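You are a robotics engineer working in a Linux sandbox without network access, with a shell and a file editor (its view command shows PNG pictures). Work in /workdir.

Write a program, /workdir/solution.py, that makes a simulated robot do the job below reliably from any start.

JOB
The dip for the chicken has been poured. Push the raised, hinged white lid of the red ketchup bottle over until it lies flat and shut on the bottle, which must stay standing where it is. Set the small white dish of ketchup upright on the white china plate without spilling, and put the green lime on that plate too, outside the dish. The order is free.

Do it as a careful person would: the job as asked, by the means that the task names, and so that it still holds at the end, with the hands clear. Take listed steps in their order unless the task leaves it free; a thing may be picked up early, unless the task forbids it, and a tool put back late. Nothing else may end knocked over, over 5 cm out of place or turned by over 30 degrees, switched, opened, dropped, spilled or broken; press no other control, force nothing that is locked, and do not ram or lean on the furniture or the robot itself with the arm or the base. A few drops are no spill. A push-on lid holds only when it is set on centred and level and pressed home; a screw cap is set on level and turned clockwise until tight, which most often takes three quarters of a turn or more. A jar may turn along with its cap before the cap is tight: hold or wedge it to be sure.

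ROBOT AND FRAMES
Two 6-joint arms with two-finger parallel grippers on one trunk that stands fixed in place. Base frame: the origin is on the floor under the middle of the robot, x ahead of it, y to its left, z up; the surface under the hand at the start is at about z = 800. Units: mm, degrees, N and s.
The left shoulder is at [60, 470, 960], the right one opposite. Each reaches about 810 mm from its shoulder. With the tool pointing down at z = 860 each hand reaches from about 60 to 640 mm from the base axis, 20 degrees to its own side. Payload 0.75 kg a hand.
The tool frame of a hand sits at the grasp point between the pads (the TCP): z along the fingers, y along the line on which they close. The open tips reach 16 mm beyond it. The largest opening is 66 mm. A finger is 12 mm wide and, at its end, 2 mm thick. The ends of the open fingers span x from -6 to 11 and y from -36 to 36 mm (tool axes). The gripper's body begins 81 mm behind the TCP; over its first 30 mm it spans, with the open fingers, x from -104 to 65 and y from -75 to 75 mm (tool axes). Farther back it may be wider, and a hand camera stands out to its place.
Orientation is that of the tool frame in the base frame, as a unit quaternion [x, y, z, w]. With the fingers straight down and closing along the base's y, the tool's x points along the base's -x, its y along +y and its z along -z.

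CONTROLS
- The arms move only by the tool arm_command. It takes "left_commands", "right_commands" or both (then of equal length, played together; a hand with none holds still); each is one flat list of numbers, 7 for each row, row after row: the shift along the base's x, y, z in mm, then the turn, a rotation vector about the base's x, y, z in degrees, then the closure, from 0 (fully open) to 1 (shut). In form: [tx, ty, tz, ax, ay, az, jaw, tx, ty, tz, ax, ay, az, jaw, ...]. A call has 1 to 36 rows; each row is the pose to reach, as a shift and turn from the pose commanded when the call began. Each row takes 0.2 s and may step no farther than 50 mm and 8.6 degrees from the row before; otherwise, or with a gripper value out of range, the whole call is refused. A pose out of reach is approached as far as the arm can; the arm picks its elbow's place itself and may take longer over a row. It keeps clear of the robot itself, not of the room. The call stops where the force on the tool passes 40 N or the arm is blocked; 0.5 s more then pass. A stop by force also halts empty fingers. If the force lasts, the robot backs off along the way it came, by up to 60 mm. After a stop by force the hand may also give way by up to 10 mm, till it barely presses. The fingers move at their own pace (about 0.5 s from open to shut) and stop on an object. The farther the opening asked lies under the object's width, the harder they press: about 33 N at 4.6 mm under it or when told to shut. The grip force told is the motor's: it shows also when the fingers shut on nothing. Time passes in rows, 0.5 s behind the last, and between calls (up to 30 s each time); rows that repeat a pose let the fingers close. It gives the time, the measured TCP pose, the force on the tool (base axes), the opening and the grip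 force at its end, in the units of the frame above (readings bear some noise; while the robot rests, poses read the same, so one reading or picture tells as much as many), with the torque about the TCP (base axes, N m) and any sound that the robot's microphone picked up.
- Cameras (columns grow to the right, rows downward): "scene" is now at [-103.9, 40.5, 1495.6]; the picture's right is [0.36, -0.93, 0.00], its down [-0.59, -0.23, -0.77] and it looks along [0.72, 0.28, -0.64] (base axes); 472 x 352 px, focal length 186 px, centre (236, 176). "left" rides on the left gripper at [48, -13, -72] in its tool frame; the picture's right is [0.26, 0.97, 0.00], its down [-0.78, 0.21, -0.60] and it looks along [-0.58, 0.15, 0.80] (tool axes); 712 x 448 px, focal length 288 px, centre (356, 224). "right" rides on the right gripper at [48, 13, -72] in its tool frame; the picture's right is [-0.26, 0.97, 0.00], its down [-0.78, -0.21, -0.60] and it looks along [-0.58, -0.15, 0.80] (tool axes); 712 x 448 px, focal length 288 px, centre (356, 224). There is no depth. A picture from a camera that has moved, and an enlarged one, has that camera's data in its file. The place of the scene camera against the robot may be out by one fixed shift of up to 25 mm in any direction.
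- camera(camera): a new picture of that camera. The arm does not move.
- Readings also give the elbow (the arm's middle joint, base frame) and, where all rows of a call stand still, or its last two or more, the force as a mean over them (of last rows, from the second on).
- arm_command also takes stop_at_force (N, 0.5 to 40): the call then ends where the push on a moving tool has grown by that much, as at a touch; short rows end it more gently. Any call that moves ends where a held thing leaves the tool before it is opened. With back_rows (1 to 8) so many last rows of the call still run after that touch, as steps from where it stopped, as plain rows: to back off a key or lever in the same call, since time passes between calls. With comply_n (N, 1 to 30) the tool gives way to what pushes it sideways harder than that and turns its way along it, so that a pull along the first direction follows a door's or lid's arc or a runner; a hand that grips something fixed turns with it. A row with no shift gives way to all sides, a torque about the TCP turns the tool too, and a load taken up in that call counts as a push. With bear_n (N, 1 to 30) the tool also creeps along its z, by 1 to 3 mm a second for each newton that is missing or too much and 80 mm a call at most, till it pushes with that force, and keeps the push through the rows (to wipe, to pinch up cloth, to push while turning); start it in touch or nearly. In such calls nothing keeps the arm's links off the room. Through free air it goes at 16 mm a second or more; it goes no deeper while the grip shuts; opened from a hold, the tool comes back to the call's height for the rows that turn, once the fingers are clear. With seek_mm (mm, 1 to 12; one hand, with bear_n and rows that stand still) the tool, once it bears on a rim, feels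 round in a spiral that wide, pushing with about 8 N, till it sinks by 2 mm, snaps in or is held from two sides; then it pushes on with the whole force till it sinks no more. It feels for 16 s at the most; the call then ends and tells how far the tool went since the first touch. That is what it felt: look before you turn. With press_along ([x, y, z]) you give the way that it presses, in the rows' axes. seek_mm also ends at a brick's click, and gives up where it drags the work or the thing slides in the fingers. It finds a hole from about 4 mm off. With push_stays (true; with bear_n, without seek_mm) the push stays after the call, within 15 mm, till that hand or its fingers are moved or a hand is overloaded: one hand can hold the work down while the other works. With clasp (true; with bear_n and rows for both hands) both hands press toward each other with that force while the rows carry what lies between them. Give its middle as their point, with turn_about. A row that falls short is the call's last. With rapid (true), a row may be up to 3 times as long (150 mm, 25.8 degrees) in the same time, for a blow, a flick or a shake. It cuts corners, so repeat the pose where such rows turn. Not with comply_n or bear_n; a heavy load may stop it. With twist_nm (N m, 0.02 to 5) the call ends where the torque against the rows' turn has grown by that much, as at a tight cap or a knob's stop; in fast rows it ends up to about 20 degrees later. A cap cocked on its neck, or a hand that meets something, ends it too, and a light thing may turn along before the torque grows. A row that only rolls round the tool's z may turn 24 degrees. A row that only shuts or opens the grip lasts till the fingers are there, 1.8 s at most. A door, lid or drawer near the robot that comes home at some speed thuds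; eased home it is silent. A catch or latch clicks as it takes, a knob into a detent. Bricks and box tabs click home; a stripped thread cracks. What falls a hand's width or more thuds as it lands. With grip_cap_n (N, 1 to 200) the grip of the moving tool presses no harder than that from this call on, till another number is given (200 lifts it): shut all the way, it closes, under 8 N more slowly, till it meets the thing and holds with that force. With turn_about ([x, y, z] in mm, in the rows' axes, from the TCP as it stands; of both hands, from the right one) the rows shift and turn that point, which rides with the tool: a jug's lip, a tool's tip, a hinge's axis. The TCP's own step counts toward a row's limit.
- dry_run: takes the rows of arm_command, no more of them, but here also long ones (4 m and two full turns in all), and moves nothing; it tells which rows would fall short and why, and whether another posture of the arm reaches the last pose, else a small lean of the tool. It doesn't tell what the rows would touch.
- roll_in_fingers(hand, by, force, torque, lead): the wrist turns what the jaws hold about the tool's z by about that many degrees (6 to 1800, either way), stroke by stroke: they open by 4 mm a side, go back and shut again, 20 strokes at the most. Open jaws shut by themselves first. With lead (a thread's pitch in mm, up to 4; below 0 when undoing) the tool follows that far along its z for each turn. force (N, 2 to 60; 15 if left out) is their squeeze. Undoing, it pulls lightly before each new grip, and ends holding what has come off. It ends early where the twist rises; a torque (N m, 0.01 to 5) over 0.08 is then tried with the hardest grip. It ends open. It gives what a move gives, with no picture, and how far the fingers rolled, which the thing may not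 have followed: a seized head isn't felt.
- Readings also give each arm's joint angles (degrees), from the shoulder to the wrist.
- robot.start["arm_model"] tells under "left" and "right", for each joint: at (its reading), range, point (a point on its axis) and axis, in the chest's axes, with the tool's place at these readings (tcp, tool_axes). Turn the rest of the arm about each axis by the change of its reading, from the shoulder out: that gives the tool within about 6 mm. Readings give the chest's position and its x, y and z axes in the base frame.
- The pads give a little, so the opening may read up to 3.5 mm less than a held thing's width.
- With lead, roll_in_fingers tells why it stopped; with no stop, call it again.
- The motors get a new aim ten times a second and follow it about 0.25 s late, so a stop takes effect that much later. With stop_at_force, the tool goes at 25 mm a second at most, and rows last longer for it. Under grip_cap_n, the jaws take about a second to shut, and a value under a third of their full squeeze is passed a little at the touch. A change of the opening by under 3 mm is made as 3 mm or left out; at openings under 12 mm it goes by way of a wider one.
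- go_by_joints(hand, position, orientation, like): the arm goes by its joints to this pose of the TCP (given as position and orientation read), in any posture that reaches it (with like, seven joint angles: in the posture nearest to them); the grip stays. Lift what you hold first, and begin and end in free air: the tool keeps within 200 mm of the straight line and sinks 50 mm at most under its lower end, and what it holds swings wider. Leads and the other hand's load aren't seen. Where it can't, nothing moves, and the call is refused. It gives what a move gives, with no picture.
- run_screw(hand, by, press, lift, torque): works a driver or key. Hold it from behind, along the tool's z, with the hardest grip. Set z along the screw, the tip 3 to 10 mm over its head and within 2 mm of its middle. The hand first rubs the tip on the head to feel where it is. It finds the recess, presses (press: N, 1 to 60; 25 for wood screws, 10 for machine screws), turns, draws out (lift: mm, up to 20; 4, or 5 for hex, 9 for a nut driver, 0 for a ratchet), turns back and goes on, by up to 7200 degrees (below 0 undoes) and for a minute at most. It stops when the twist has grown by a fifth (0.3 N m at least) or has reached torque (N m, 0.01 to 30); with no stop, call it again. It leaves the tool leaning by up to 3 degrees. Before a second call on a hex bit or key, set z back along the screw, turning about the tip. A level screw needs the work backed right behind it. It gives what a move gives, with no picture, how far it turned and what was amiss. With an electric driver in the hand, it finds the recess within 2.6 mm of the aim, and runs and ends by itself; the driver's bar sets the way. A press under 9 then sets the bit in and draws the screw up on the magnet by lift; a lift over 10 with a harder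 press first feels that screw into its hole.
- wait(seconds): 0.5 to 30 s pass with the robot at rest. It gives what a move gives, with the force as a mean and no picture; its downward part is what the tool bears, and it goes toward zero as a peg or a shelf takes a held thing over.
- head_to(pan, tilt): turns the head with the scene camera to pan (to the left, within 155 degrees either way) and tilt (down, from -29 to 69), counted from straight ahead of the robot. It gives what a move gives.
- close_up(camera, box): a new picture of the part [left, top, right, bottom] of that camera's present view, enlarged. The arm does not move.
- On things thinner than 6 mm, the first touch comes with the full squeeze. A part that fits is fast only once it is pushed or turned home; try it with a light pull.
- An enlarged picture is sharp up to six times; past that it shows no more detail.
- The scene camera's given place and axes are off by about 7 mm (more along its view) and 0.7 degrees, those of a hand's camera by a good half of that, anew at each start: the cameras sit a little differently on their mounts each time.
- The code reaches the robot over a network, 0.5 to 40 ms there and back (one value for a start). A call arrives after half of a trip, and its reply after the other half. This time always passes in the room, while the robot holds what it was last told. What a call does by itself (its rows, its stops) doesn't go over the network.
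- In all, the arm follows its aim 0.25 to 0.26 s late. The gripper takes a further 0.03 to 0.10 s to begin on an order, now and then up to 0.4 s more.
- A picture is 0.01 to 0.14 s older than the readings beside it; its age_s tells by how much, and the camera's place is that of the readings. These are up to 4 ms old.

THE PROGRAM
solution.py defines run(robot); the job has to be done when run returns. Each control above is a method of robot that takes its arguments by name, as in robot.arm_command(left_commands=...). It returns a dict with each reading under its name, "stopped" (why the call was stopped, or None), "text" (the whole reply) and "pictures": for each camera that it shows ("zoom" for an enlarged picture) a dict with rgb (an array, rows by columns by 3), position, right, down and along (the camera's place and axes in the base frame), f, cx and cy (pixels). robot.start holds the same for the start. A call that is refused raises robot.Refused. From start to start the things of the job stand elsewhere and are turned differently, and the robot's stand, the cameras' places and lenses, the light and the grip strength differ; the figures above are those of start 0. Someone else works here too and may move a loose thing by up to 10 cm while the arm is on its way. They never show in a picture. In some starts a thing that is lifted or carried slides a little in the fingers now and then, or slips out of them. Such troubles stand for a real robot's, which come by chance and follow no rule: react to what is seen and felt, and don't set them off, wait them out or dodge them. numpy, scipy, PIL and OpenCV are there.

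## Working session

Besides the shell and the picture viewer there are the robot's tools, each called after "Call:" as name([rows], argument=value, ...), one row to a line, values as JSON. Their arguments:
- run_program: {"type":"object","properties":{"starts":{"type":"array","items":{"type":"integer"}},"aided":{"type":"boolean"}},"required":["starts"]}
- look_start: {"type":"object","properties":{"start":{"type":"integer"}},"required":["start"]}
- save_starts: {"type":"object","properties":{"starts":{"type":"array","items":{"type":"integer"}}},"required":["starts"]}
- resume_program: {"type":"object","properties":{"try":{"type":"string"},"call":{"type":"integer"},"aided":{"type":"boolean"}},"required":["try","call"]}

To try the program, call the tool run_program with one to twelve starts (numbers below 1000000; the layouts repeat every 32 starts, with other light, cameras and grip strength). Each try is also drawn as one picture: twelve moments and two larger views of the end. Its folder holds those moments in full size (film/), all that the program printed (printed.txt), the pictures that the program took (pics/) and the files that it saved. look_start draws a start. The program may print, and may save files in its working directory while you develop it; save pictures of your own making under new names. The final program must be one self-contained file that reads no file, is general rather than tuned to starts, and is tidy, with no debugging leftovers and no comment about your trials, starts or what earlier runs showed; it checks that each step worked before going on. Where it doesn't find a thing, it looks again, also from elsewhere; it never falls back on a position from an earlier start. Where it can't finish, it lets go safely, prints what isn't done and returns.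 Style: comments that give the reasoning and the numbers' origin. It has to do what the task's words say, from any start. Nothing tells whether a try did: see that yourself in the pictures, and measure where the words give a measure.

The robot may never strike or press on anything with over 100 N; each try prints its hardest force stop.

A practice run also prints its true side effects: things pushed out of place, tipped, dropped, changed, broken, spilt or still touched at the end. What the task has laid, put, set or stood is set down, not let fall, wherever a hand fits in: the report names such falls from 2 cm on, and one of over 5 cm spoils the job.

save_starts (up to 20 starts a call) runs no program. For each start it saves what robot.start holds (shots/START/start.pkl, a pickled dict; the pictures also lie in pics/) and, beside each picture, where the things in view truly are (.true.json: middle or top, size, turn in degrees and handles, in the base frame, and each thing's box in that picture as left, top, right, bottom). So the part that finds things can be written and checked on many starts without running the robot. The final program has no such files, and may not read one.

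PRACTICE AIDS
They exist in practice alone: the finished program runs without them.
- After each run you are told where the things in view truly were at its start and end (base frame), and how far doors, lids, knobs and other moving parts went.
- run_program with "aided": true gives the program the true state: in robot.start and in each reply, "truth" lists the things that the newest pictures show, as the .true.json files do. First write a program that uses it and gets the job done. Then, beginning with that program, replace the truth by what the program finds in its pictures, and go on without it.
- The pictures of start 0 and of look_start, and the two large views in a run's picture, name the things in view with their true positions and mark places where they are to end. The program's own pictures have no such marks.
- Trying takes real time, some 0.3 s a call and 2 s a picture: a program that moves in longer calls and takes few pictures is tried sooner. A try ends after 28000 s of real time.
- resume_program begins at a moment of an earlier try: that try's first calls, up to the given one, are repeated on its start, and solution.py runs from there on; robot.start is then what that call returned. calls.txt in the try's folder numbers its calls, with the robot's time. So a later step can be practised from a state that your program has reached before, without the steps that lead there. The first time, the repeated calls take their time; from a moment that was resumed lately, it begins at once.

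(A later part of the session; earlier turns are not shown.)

View /tmp/m.png

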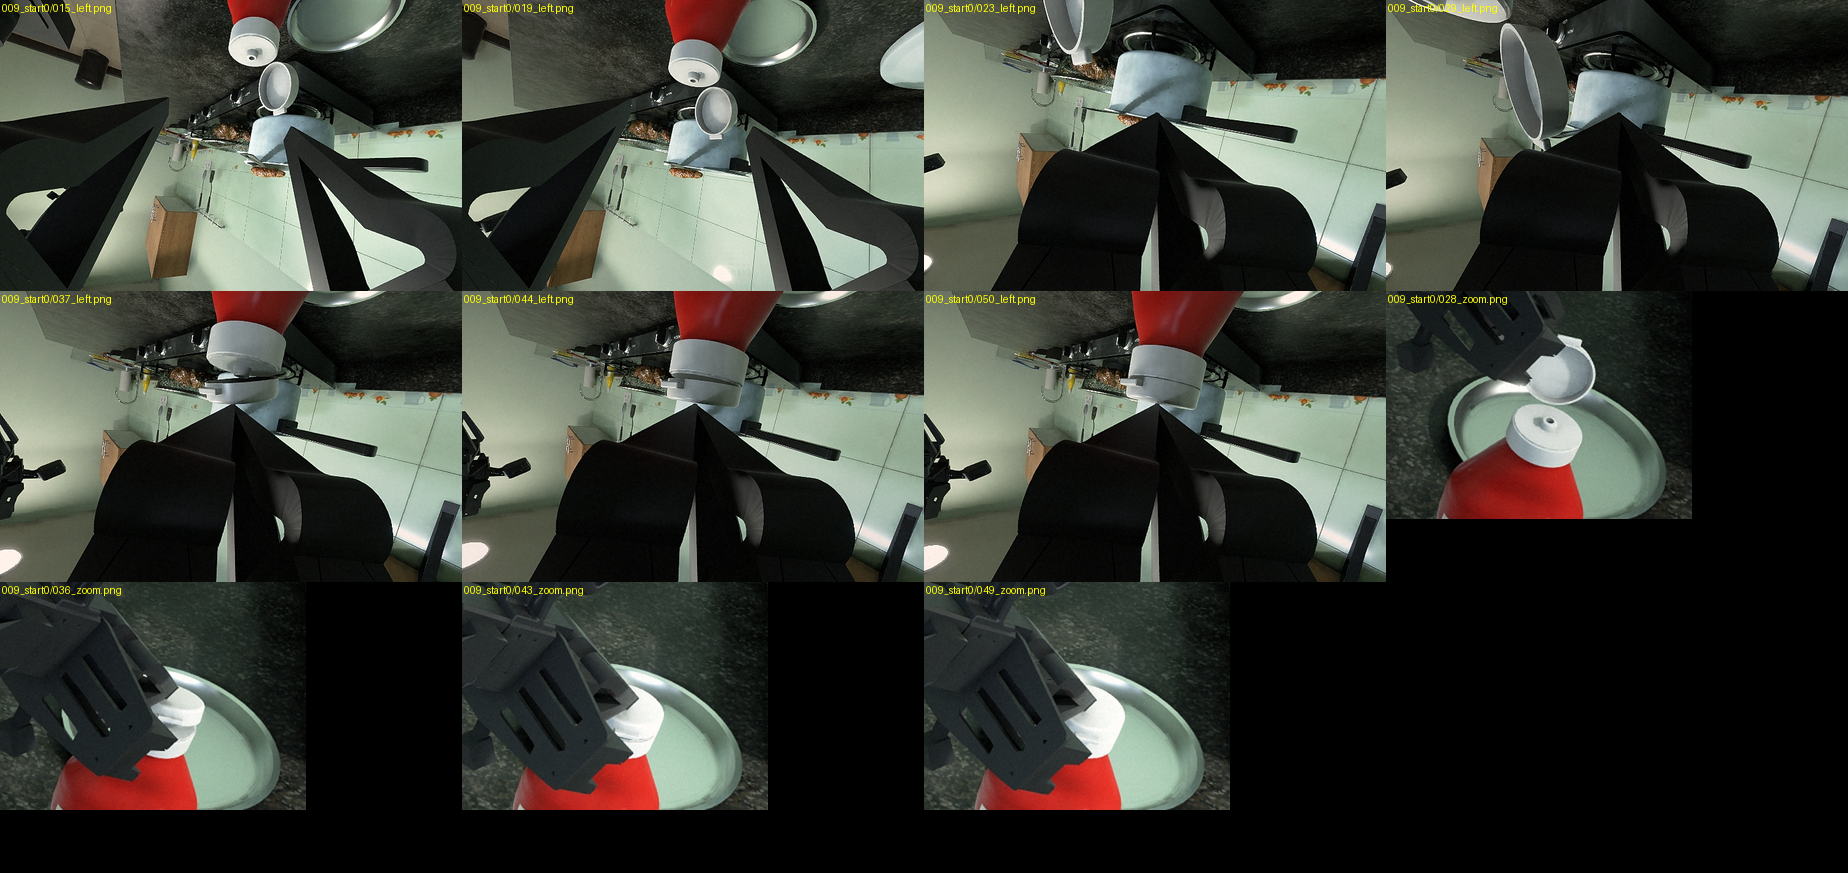

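```bash
cd /workdir; ls; ls dev runs; cat dev/kin.py; cat dev/lib1.py
```

```text
dev
mm.py
mont.py
pics
runs
shots
solution.py
start0
tab.py
dev:
an1.py
an2.py
an3.py
an4.py
an5.py
cal1.pkl
cal1.py
cal2.py
e1.py
e2.py
e3.py
e4.py
kin.py
lib0.py
lib1.py
mk.sh
vis0.py

runs:
002_start1
004_start0
005_start0
006_start0
006_start22
006_start26
006_start6
007_start0
008_start0
009_start0
import numpy as np
from scipy.spatial.transform import Rotation as Rot
UP=np.array([0.,0.,1.])
def unit(v):
    v=np.asarray(v,float); return v/np.linalg.norm(v)
def turn(axis,deg): return Rot.from_rotvec(unit(axis)*deg,degrees=True).as_matrix()
def rotvec(R): return Rot.from_matrix(R).as_rotvec(degrees=True)
def heading(deg): return np.array([np.cos(np.radians(deg)),np.sin(np.radians(deg)),0.])
def frame(z,y):
    z=unit(z); y=unit(np.asarray(y,float)-z*(z@y)); return np.column_stack([np.cross(y,z),y,z])
L1,L2,L3,BEND=305.9,300.,199.8,11.25
def ik(hand,p,R):
    s=1 if hand=='left' else -1
    S=np.array([60.,470.*s,960.])
    w=p-L3*R[:,2]-S
    az=np.degrees(np.arctan2(w[1],w[0])); d=np.linalg.norm(w)
    c=(d*d-L1*L1-L2*L2)/(2*L1*L2)
    if abs(c)>1: return None
    e=np.arccos(c)
    a=np.arctan2(np.hypot(w[0],w[1]),w[2])-np.arctan2(L2*np.sin(e),L1+L2*np.cos(e))
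    j2=np.degrees(a)-BEND; j4=np.degrees(e)+BEND
    F=turn(UP,az)@turn([0,1,0],j2+j4)
    j5,j6,j7=Rot.from_matrix(F.T@R).as_euler('ZYZ',degrees=True)
    return np.array([-s*az,j2,j4,-s*j5,j6,-s*j7])
def fk(hand,q):
    s=1 if hand=='left' else -1
    S=np.array([60.,470.*s,960.])
    A=turn(UP,-s*q[0])
    E=S+A@turn([0,1,0],q[1]+BEND)@UP*L1
    F=A@turn([0,1,0],q[1]+q[2]); W=E+F@UP*L2
    R=F@Rot.from_euler('ZYZ',[-s*q[3],q[4],-s*q[5]],degrees=True).as_matrix()
    return W+R[:,2]*L3,R
if __name__=='__main__':
    import pickle
    for s in (0,4,10):
        d=pickle.load(open(f'../shots/{s}/start.pkl','rb'))
        for h in('left','right'):
            print(ik(h,np.array(d[h+'_position']),Rot.from_quat(d[h+'_orientation']).as_matrix()).round(1),d[h+'_joint angles'])
    print(ik('left',np.array([380.4, 129.4, 1044.5]),Rot.from_quat([0.583, 0.755, -0.192, 0.231]).as_matrix()).round(1),[37.8, 3.5, 0.0, 95.7, 26.2, 55.6, -47.7])
    print(fk('left',[37.8, 3.5, 95.7, 26.2, 55.6, -47.7]))
    for s in range(6):
        d=pickle.load(open(f'../shots/{s}/start.pkl','rb'))
        for h in('left','right'):
            p=d['pictures'][h];R=Rot.from_quat(d[h+'_orientation']).as_matrix()
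            print(h,(R.T@(p['position']-d[h+'_position'])).round(1),(R.T@p['along']).round(3),(R.T@p['right']).round(3))
import pickle
LOG=open('log.txt','w')
np.set_printoptions(precision=2,suppress=True,linewidth=200)
def log(*a): print(*a,file=LOG,flush=True)
BAND=np.array([.17,1.0,.5,.1,.22,.1]); FINE=np.array([.08,.08,.12,.4,.25,.4]); NOISE=np.array([.07,.1,.13,.3,.17,.3])
def droop(q):
    up,fore=np.sin(np.radians([q[1]+BEND,q[1]+q[2]])); return np.array([0,1.7*up+.62*fore,.4*fore,0,.1,0])
DATA=[]
class Hand:
    def __init__(s,robot,name):
        s.robot,s.name=robot,name; s.take(robot.start); s.jaw=0.
        s.sag=np.zeros(6); s.band=BAND.copy()
        s.cov=np.array([np.diag([.2**2,(.1*b)**2]) for b in s.band])
        s.sync()
    def sync(s):
        p,R=s.p+[0,0,5],s.R
        s.take(s.robot.go_by_joints(hand=s.name,position=list(p),orientation=list(Rot.from_matrix(R).as_quat()))); s.aim=ik(s.name,p,R)
    def take(s,r):
        s.r=r; n=s.name
        s.p=np.array(r[n+'_position'],float); s.R=Rot.from_quat(r[n+'_orientation']).as_matrix()
        s.width=r[n+'_width']; s.force=np.array(r[n+'_ft_force']); s.q=np.array(r[n+'_joint angles'])[[0,1,3,4,5,6]]
    def send(s,aims,**kw):
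        P0,R0=fk(s.name,s.aim); rows=[]
        for a in aims:
            P,Q=fk(s.name,a); rows+=[*(P-P0),*rotvec(Q@R0.T),s.jaw]
        r=s.robot.arm_command(**{s.name+'_commands':[float(x) for x in rows]},**kw)
        s.take(r); s.aim=aims[-1]
        s.extra=[l for l in r['text'].split('\n') if not l.startswith(('left_','right_','chest','head','clock','left joints','right joints'))]
        return r
    def grip(s,jaw,n=3,**kw):
        s.jaw=jaw; return s.send([s.aim]*n,**kw)
    def path(s,poses,step=22.,astep=5.,jaw=None,hold=1,tag='',learn=True,**kw):
        if jaw is not None: s.jaw=jaw
        seq=[];p,R=s.p,s.R
        for P,Q in poses:
            P=np.array(P,float); w=rotvec(Q@R.T)
            n=int(max(np.linalg.norm(P-p)/step,np.linalg.norm(w)/astep))+1
            seq+=[ik(s.name,p+(P-p)*i/n,Rot.from_rotvec(w*i/n,degrees=True).as_matrix()@R) for i in range(1,n+1)]
            p,R=P,Q
        q0=s.q.copy(); q=s.q.copy(); aim=s.aim.copy(); way=np.zeros(6); run=np.zeros(6); aims=[]
        for g in seq:
            d=np.sign(g-q); m=(abs(g-q)>FINE)|(d==way)
            run=np.where(m,np.where(d==way,run,0)+abs(g-q),run)
            way=np.where(m,d,way); q=np.where(m,g,q); aim=np.where(m,g-droop(g)-s.sag+d*s.band,aim); aims.append(aim)
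        aims+=aims[-1:]*hold
        for k in range(0,len(aims),36):
            r=s.send(aims[k:k+36],**kw)
        lag=s.q-s.aim-droop(s.q); travel=np.linalg.norm((s.q-q0)[1:5])
        DATA.append((s.q,s.q-s.aim,way,run,s.q-q0,learn))
        if learn:
          for i in range(6):
            C=s.cov[i]; C[0,0]+=(.004*travel+.02)**2
            if way[i]:
                H=np.array([1,-way[i]]); K=C@H/(H@C@H+NOISE[i]**2); e=lag[i]-(s.sag[i]-way[i]*s.band[i])
                s.sag[i]+=K[0]*e; s.band[i]+=K[1]*e; s.cov[i]=C-np.outer(K,H@C)
        log(f'{tag} t={r["clock"]} to',P.round(1),'err',(s.p-P).round(1),rotvec(s.R@Q.T).round(1),'F',s.force,'w',s.width,'q',s.q.round().astype(int),'way',way.astype(int),'sag',s.sag[[1,2]],'band',s.band[[1,2]],r['stopped'] or '',s.extra or '')
        return r
    def go(s,P,Q=None,**kw): return s.path([(P,s.R if Q is None else Q)],**kw)
    def settle(s,P,Q,n=2,tol=1.5,**kw):
        r=s.go(P,Q,**kw)
        for i in range(n):
            if np.linalg.norm(P-s.p)<tol: break
            r=s.go(P,Q,tag='  settle')
        return r
def jac(hand,q):
    p,R=fk(hand,q); return np.array([(fk(hand,q+d)[0]-p)/np.radians(1e-3)/1000 for d in np.eye(6)*1e-3]).T
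def box(p, pt, r):
    d=np.array(pt)-p['position']; z=d@p['along']
    u=p['cx']+p['f']*(d@p['right'])/z; v=p['cy']+p['f']*(d@p['down'])/z; s=p['f']*r/z
    return [int(u-s),int(v-s),int(u+s),int(v+s)]
def tr(r,names=('tomato','dip','serving','lime')):
    out=[]
    for t in r.get('truth',[]):
        if t['name'].startswith(names):
            out.append(f"{t['name'][-6:]} {[int(v) for v in t['centre']]} "+(f"ang {t['now']}" if 'now' in t else f"yaw {t['yaw']} tilt {t['tilt']}"))
    log('      TRUE',' | '.join(out))
def lean(az,t): 
    z=heading(az)*np.sin(np.radians(t))-UP*np.cos(np.radians(t))
    return frame(z,heading(az+90))
```

```bash
cd /workdir; cat dev/e3.py; cat dev/vis0.py; cat dev/cal2.py; cat dev/mk.sh; cat mm.py
```

```text
def run(robot):
    s=robot.start; T={t['name']:t for t in s['truth']}; sc=s['pictures']['scene']
    L=Hand(robot,'left'); pics=[]
    pl=np.array(T['serving plate']['centre'])
    piv=np.array(T['tomato ketchup bottle flip lid']['pivot']); top=piv+[-20,0,9]
    def shot(hand=True,scene=True):
        if scene: robot.close_up(camera='scene',box=box(sc,piv,70))
        if hand: pics.append((L.p,L.R,L.width,robot.camera(camera='left')['pictures']['left']))
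    R=lean(-45,0); P=pl+[0,0,5]-R@[-45,12,100]
    L.settle(P,R); shot(scene=False)
    for j in (.35,1):
        L.grip(j,4); shot(scene=False)
    az=np.degrees(np.arctan2(top[1]-470,top[0]-60))
    R=lean(az,62); z=R[:,2]; low=R@[6,0,16]
    L.settle(P+[-30,0,150],R,jaw=0)
    L.settle(top+[0,0,75]-heading(az)*50,lean(az-15,45)); shot(scene=False)
    L.settle(top+[0,0,50]-heading(az)*45,lean(az,45)); shot(scene=False)
    L.settle(top+[75,0,45]-low,R,jaw=1); shot(scene=False)
    L.settle(top+[72,0,16]-low,R,step=10); shot()
    for x in (45,30,15,5,-7):
        tr(L.go(top+[x,0,15]-low,R,step=5,tag=f'x{x}'),'tomato')
    shot()
    for h in (8,3,0,-3):
        tr(L.go(top+[-7,0,h]-low,R,step=3,tag=f'h{h}',learn=False),'tomato')
    shot()
    K=np.array([150,140,215,10,37,10.])
    a0=L.aim.copy(); J=jac('left',L.q)
    for F in (2,4,6,8,11,14,18,22,26):
        a=a0+np.degrees(J.T@[0,0,-F]/K)
        r=L.send([(L.aim+a)/2,a,a]); log('press',F,L.p,L.force,L.q-L.aim,L.extra,r['stopped']); tr(r,'tomato')
        if any('click' in l for l in L.extra) or r['stopped']: break
    shot()
    L.send([L.aim+(a0-L.aim)*k/4 for k in (1,2,3,4)])
    tr(L.go(top+[-7,0,40]-low,R,step=10),'tomato')
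    L.settle(top+[0,0,50]-heading(az)*45,lean(az,45),jaw=0); shot()
    pickle.dump(dict(pics=pics,truth=T,data=DATA),open('log.pkl','wb'))
import numpy as np, cv2, json, pickle
from PIL import Image
from scipy.ndimage import map_coordinates
from scipy.optimize import least_squares
from kin import *
np.set_printoptions(precision=2,suppress=True,linewidth=200)
def loadpic(f):
    p=json.load(open(f[:-4]+'.json')); p={k:np.array(v) for k,v in p.items()}; p['rgb']=np.array(Image.open(f).convert('RGB')); return p
class Cam:
    def __init__(s,p):
        s.rgb=p['rgb']; s.o=np.array(p['position'],float)
        s.A=Rot.from_matrix(np.column_stack([p['right'],p['down'],p['along']])).as_matrix()
        s.f=float(p['f']); s.c=np.array([p['cx'],p['cy']],float)-.5
    def proj(s,X):
        d=(np.asarray(X)-s.o)@s.A; return s.c+s.f*d[...,:2]/d[...,2:]
    def ray(s,uv):
        uv=np.asarray(uv,float); d=np.concatenate([(uv-s.c)/s.f,np.ones(uv.shape[:-1]+(1,))],-1); return d@s.A.T
    def at(s,uv,z):
        d=s.ray(uv); return s.o+d*((z-s.o[2])/d[...,2:])
def rev(prof,n=120):
    a=np.linspace(0,2*np.pi,n,endpoint=False)
    return np.concatenate([np.column_stack([r*np.cos(a),r*np.sin(a),np.full(n,h)]) for r,h in prof])
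def dirs(n): 
    a=np.linspace(0,2*np.pi,n,endpoint=False); return np.column_stack([np.cos(a),np.sin(a)])
def edges(img,P,N,reach):
    t=np.arange(-reach,reach+.01,.5)
    T=N[:,::-1]*[1,-1]
    v=0
    for k in(-1,0,1):
        X=P[:,None]+N[:,None]*t[None,:,None]+k*T[:,None]
        v=v+map_coordinates(img,[X[...,1],X[...,0]],order=1,cval=np.nan)/3
    g=np.nan_to_num(v[:,:-4]-v[:,4:]); i=np.clip(g.argmax(1),1,g.shape[1]-2); r=np.arange(len(P))
    a,b,c=g[r,i-1],g[r,i],g[r,i+1]
    off=t[i+2]+.5*np.clip(.5*(a-c)/np.minimum(a-2*b+c,-1e-6),-1,1)
    return P+N*off[:,None],np.where(np.isnan(v).any(1),0,b),v[r,np.minimum(i+8,len(t)-1)]
import copy
def moved(cam,x,about=None):
    c=copy.copy(cam); W=Rot.from_rotvec(x[3:6],degrees=True).as_matrix(); a=cam.o if about is None else about
    c.o=a+W@(cam.o-a)+x[:3]; c.A=W@cam.A; return c
N=dirs(90)
def support(cam,X):
    uv=cam.proj(X); i=(uv@N.T).argmax(0); return uv[i],i
PLATE=rev([(95,24.),(95,22.5)],240)
DISH=rev([(42.5,29.3),(41.7,30),(40.3,22),(36.5,14),(30,6)],180)
def gray(cam): return cv2.GaussianBlur(cam.rgb.astype(np.float32).max(2),(0,0),.7)
from vis0 import *
import sys
def campose(cam,objs,tcp):
    g=gray(cam); best=None
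    rng=np.random.default_rng(0)
    for k in range(8):
        x=np.zeros(6) if k==0 else rng.normal(size=6)*[4,4,4,2,2,2]
        for reach in (25,14,8,4,3):
            c=moved(cam,x,tcp); L=[]
            for X in objs:
                if ((X-c.o)@c.A[:,2]).min()<20: continue
                P,i=support(c,X); E,st,out=edges(g,P,N,reach); ok=st>35
                L.append((X[i][ok],E[ok],N[ok]))
            Xs,Es,Ns=[np.concatenate(a) for a in zip(*L)]
            f=lambda x:np.r_[((moved(cam,x,tcp).proj(Xs)-Es)*Ns).sum(1),x*[.03,.03,.03,.1,.1,.1]]
            x=least_squares(f,x,loss='cauchy',f_scale=reach/8).x
        r=f(x)[:-6]; sc=(abs(r)<.7).sum()
        if best is None or sc>best[0]: best=(sc,x,[len(l[0]) for l in L])
    return best
if __name__=='__main__':
  for s in (0,6,26,22):
    D=pickle.load(open(f'../runs/006_start{s}/log.pkl','rb')); T=D['truth']
    objs=[PLATE+(T['serving plate']['centre'][:2]+[800]),DISH+(T['dip dish']['centre'][:2]+[800])]
    print(s)
    for e in [e for e in D['log'] if 'pic' in e][:12]:
        r=e['r']; tcp=np.array(r['left_position']); R=Rot.from_quat(r['left_orientation']).as_matrix()
        sc,x,n=campose(Cam(e['pic']),objs,tcp)
        print('  ',np.array(r['left_joint angles'])[[0,1,3,4,5,6]].round().astype(int),sc,n,'dp',x[:3].round(1),'rot',x[3:].round(1),'tool dp',(R.T@x[:3]).round(1),'rot',(R.T@x[3:]).round(1))
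#!/bin/bash
cd /workdir/dev; (sed '/^if __name__/,$d' kin.py; cat lib1.py $1) > ../solution.py
import sys,numpy as np
from PIL import Image, ImageDraw
# usage: mm.py ncols scale files...
n=int(sys.argv[1]); sc=float(sys.argv[2]); fs=sys.argv[3:]
ims=[Image.open(f).convert('RGB') for f in fs]
ims=[i.resize((int(i.width*sc),int(i.height*sc)),Image.LANCZOS) for i in ims]
w=max(i.width for i in ims); h=max(i.height for i in ims)
M=Image.new('RGB',(w*n,h*((len(ims)+n-1)//n)))
for k,(i,f) in enumerate(zip(ims,fs)):
    ImageDraw.Draw(i).text((2,2),'/'.join(f.split('/')[-3::2]),fill=(255,255,0))
    M.paste(i,(k%n*w,k//n*h))
M.save('/tmp/m.png')
```

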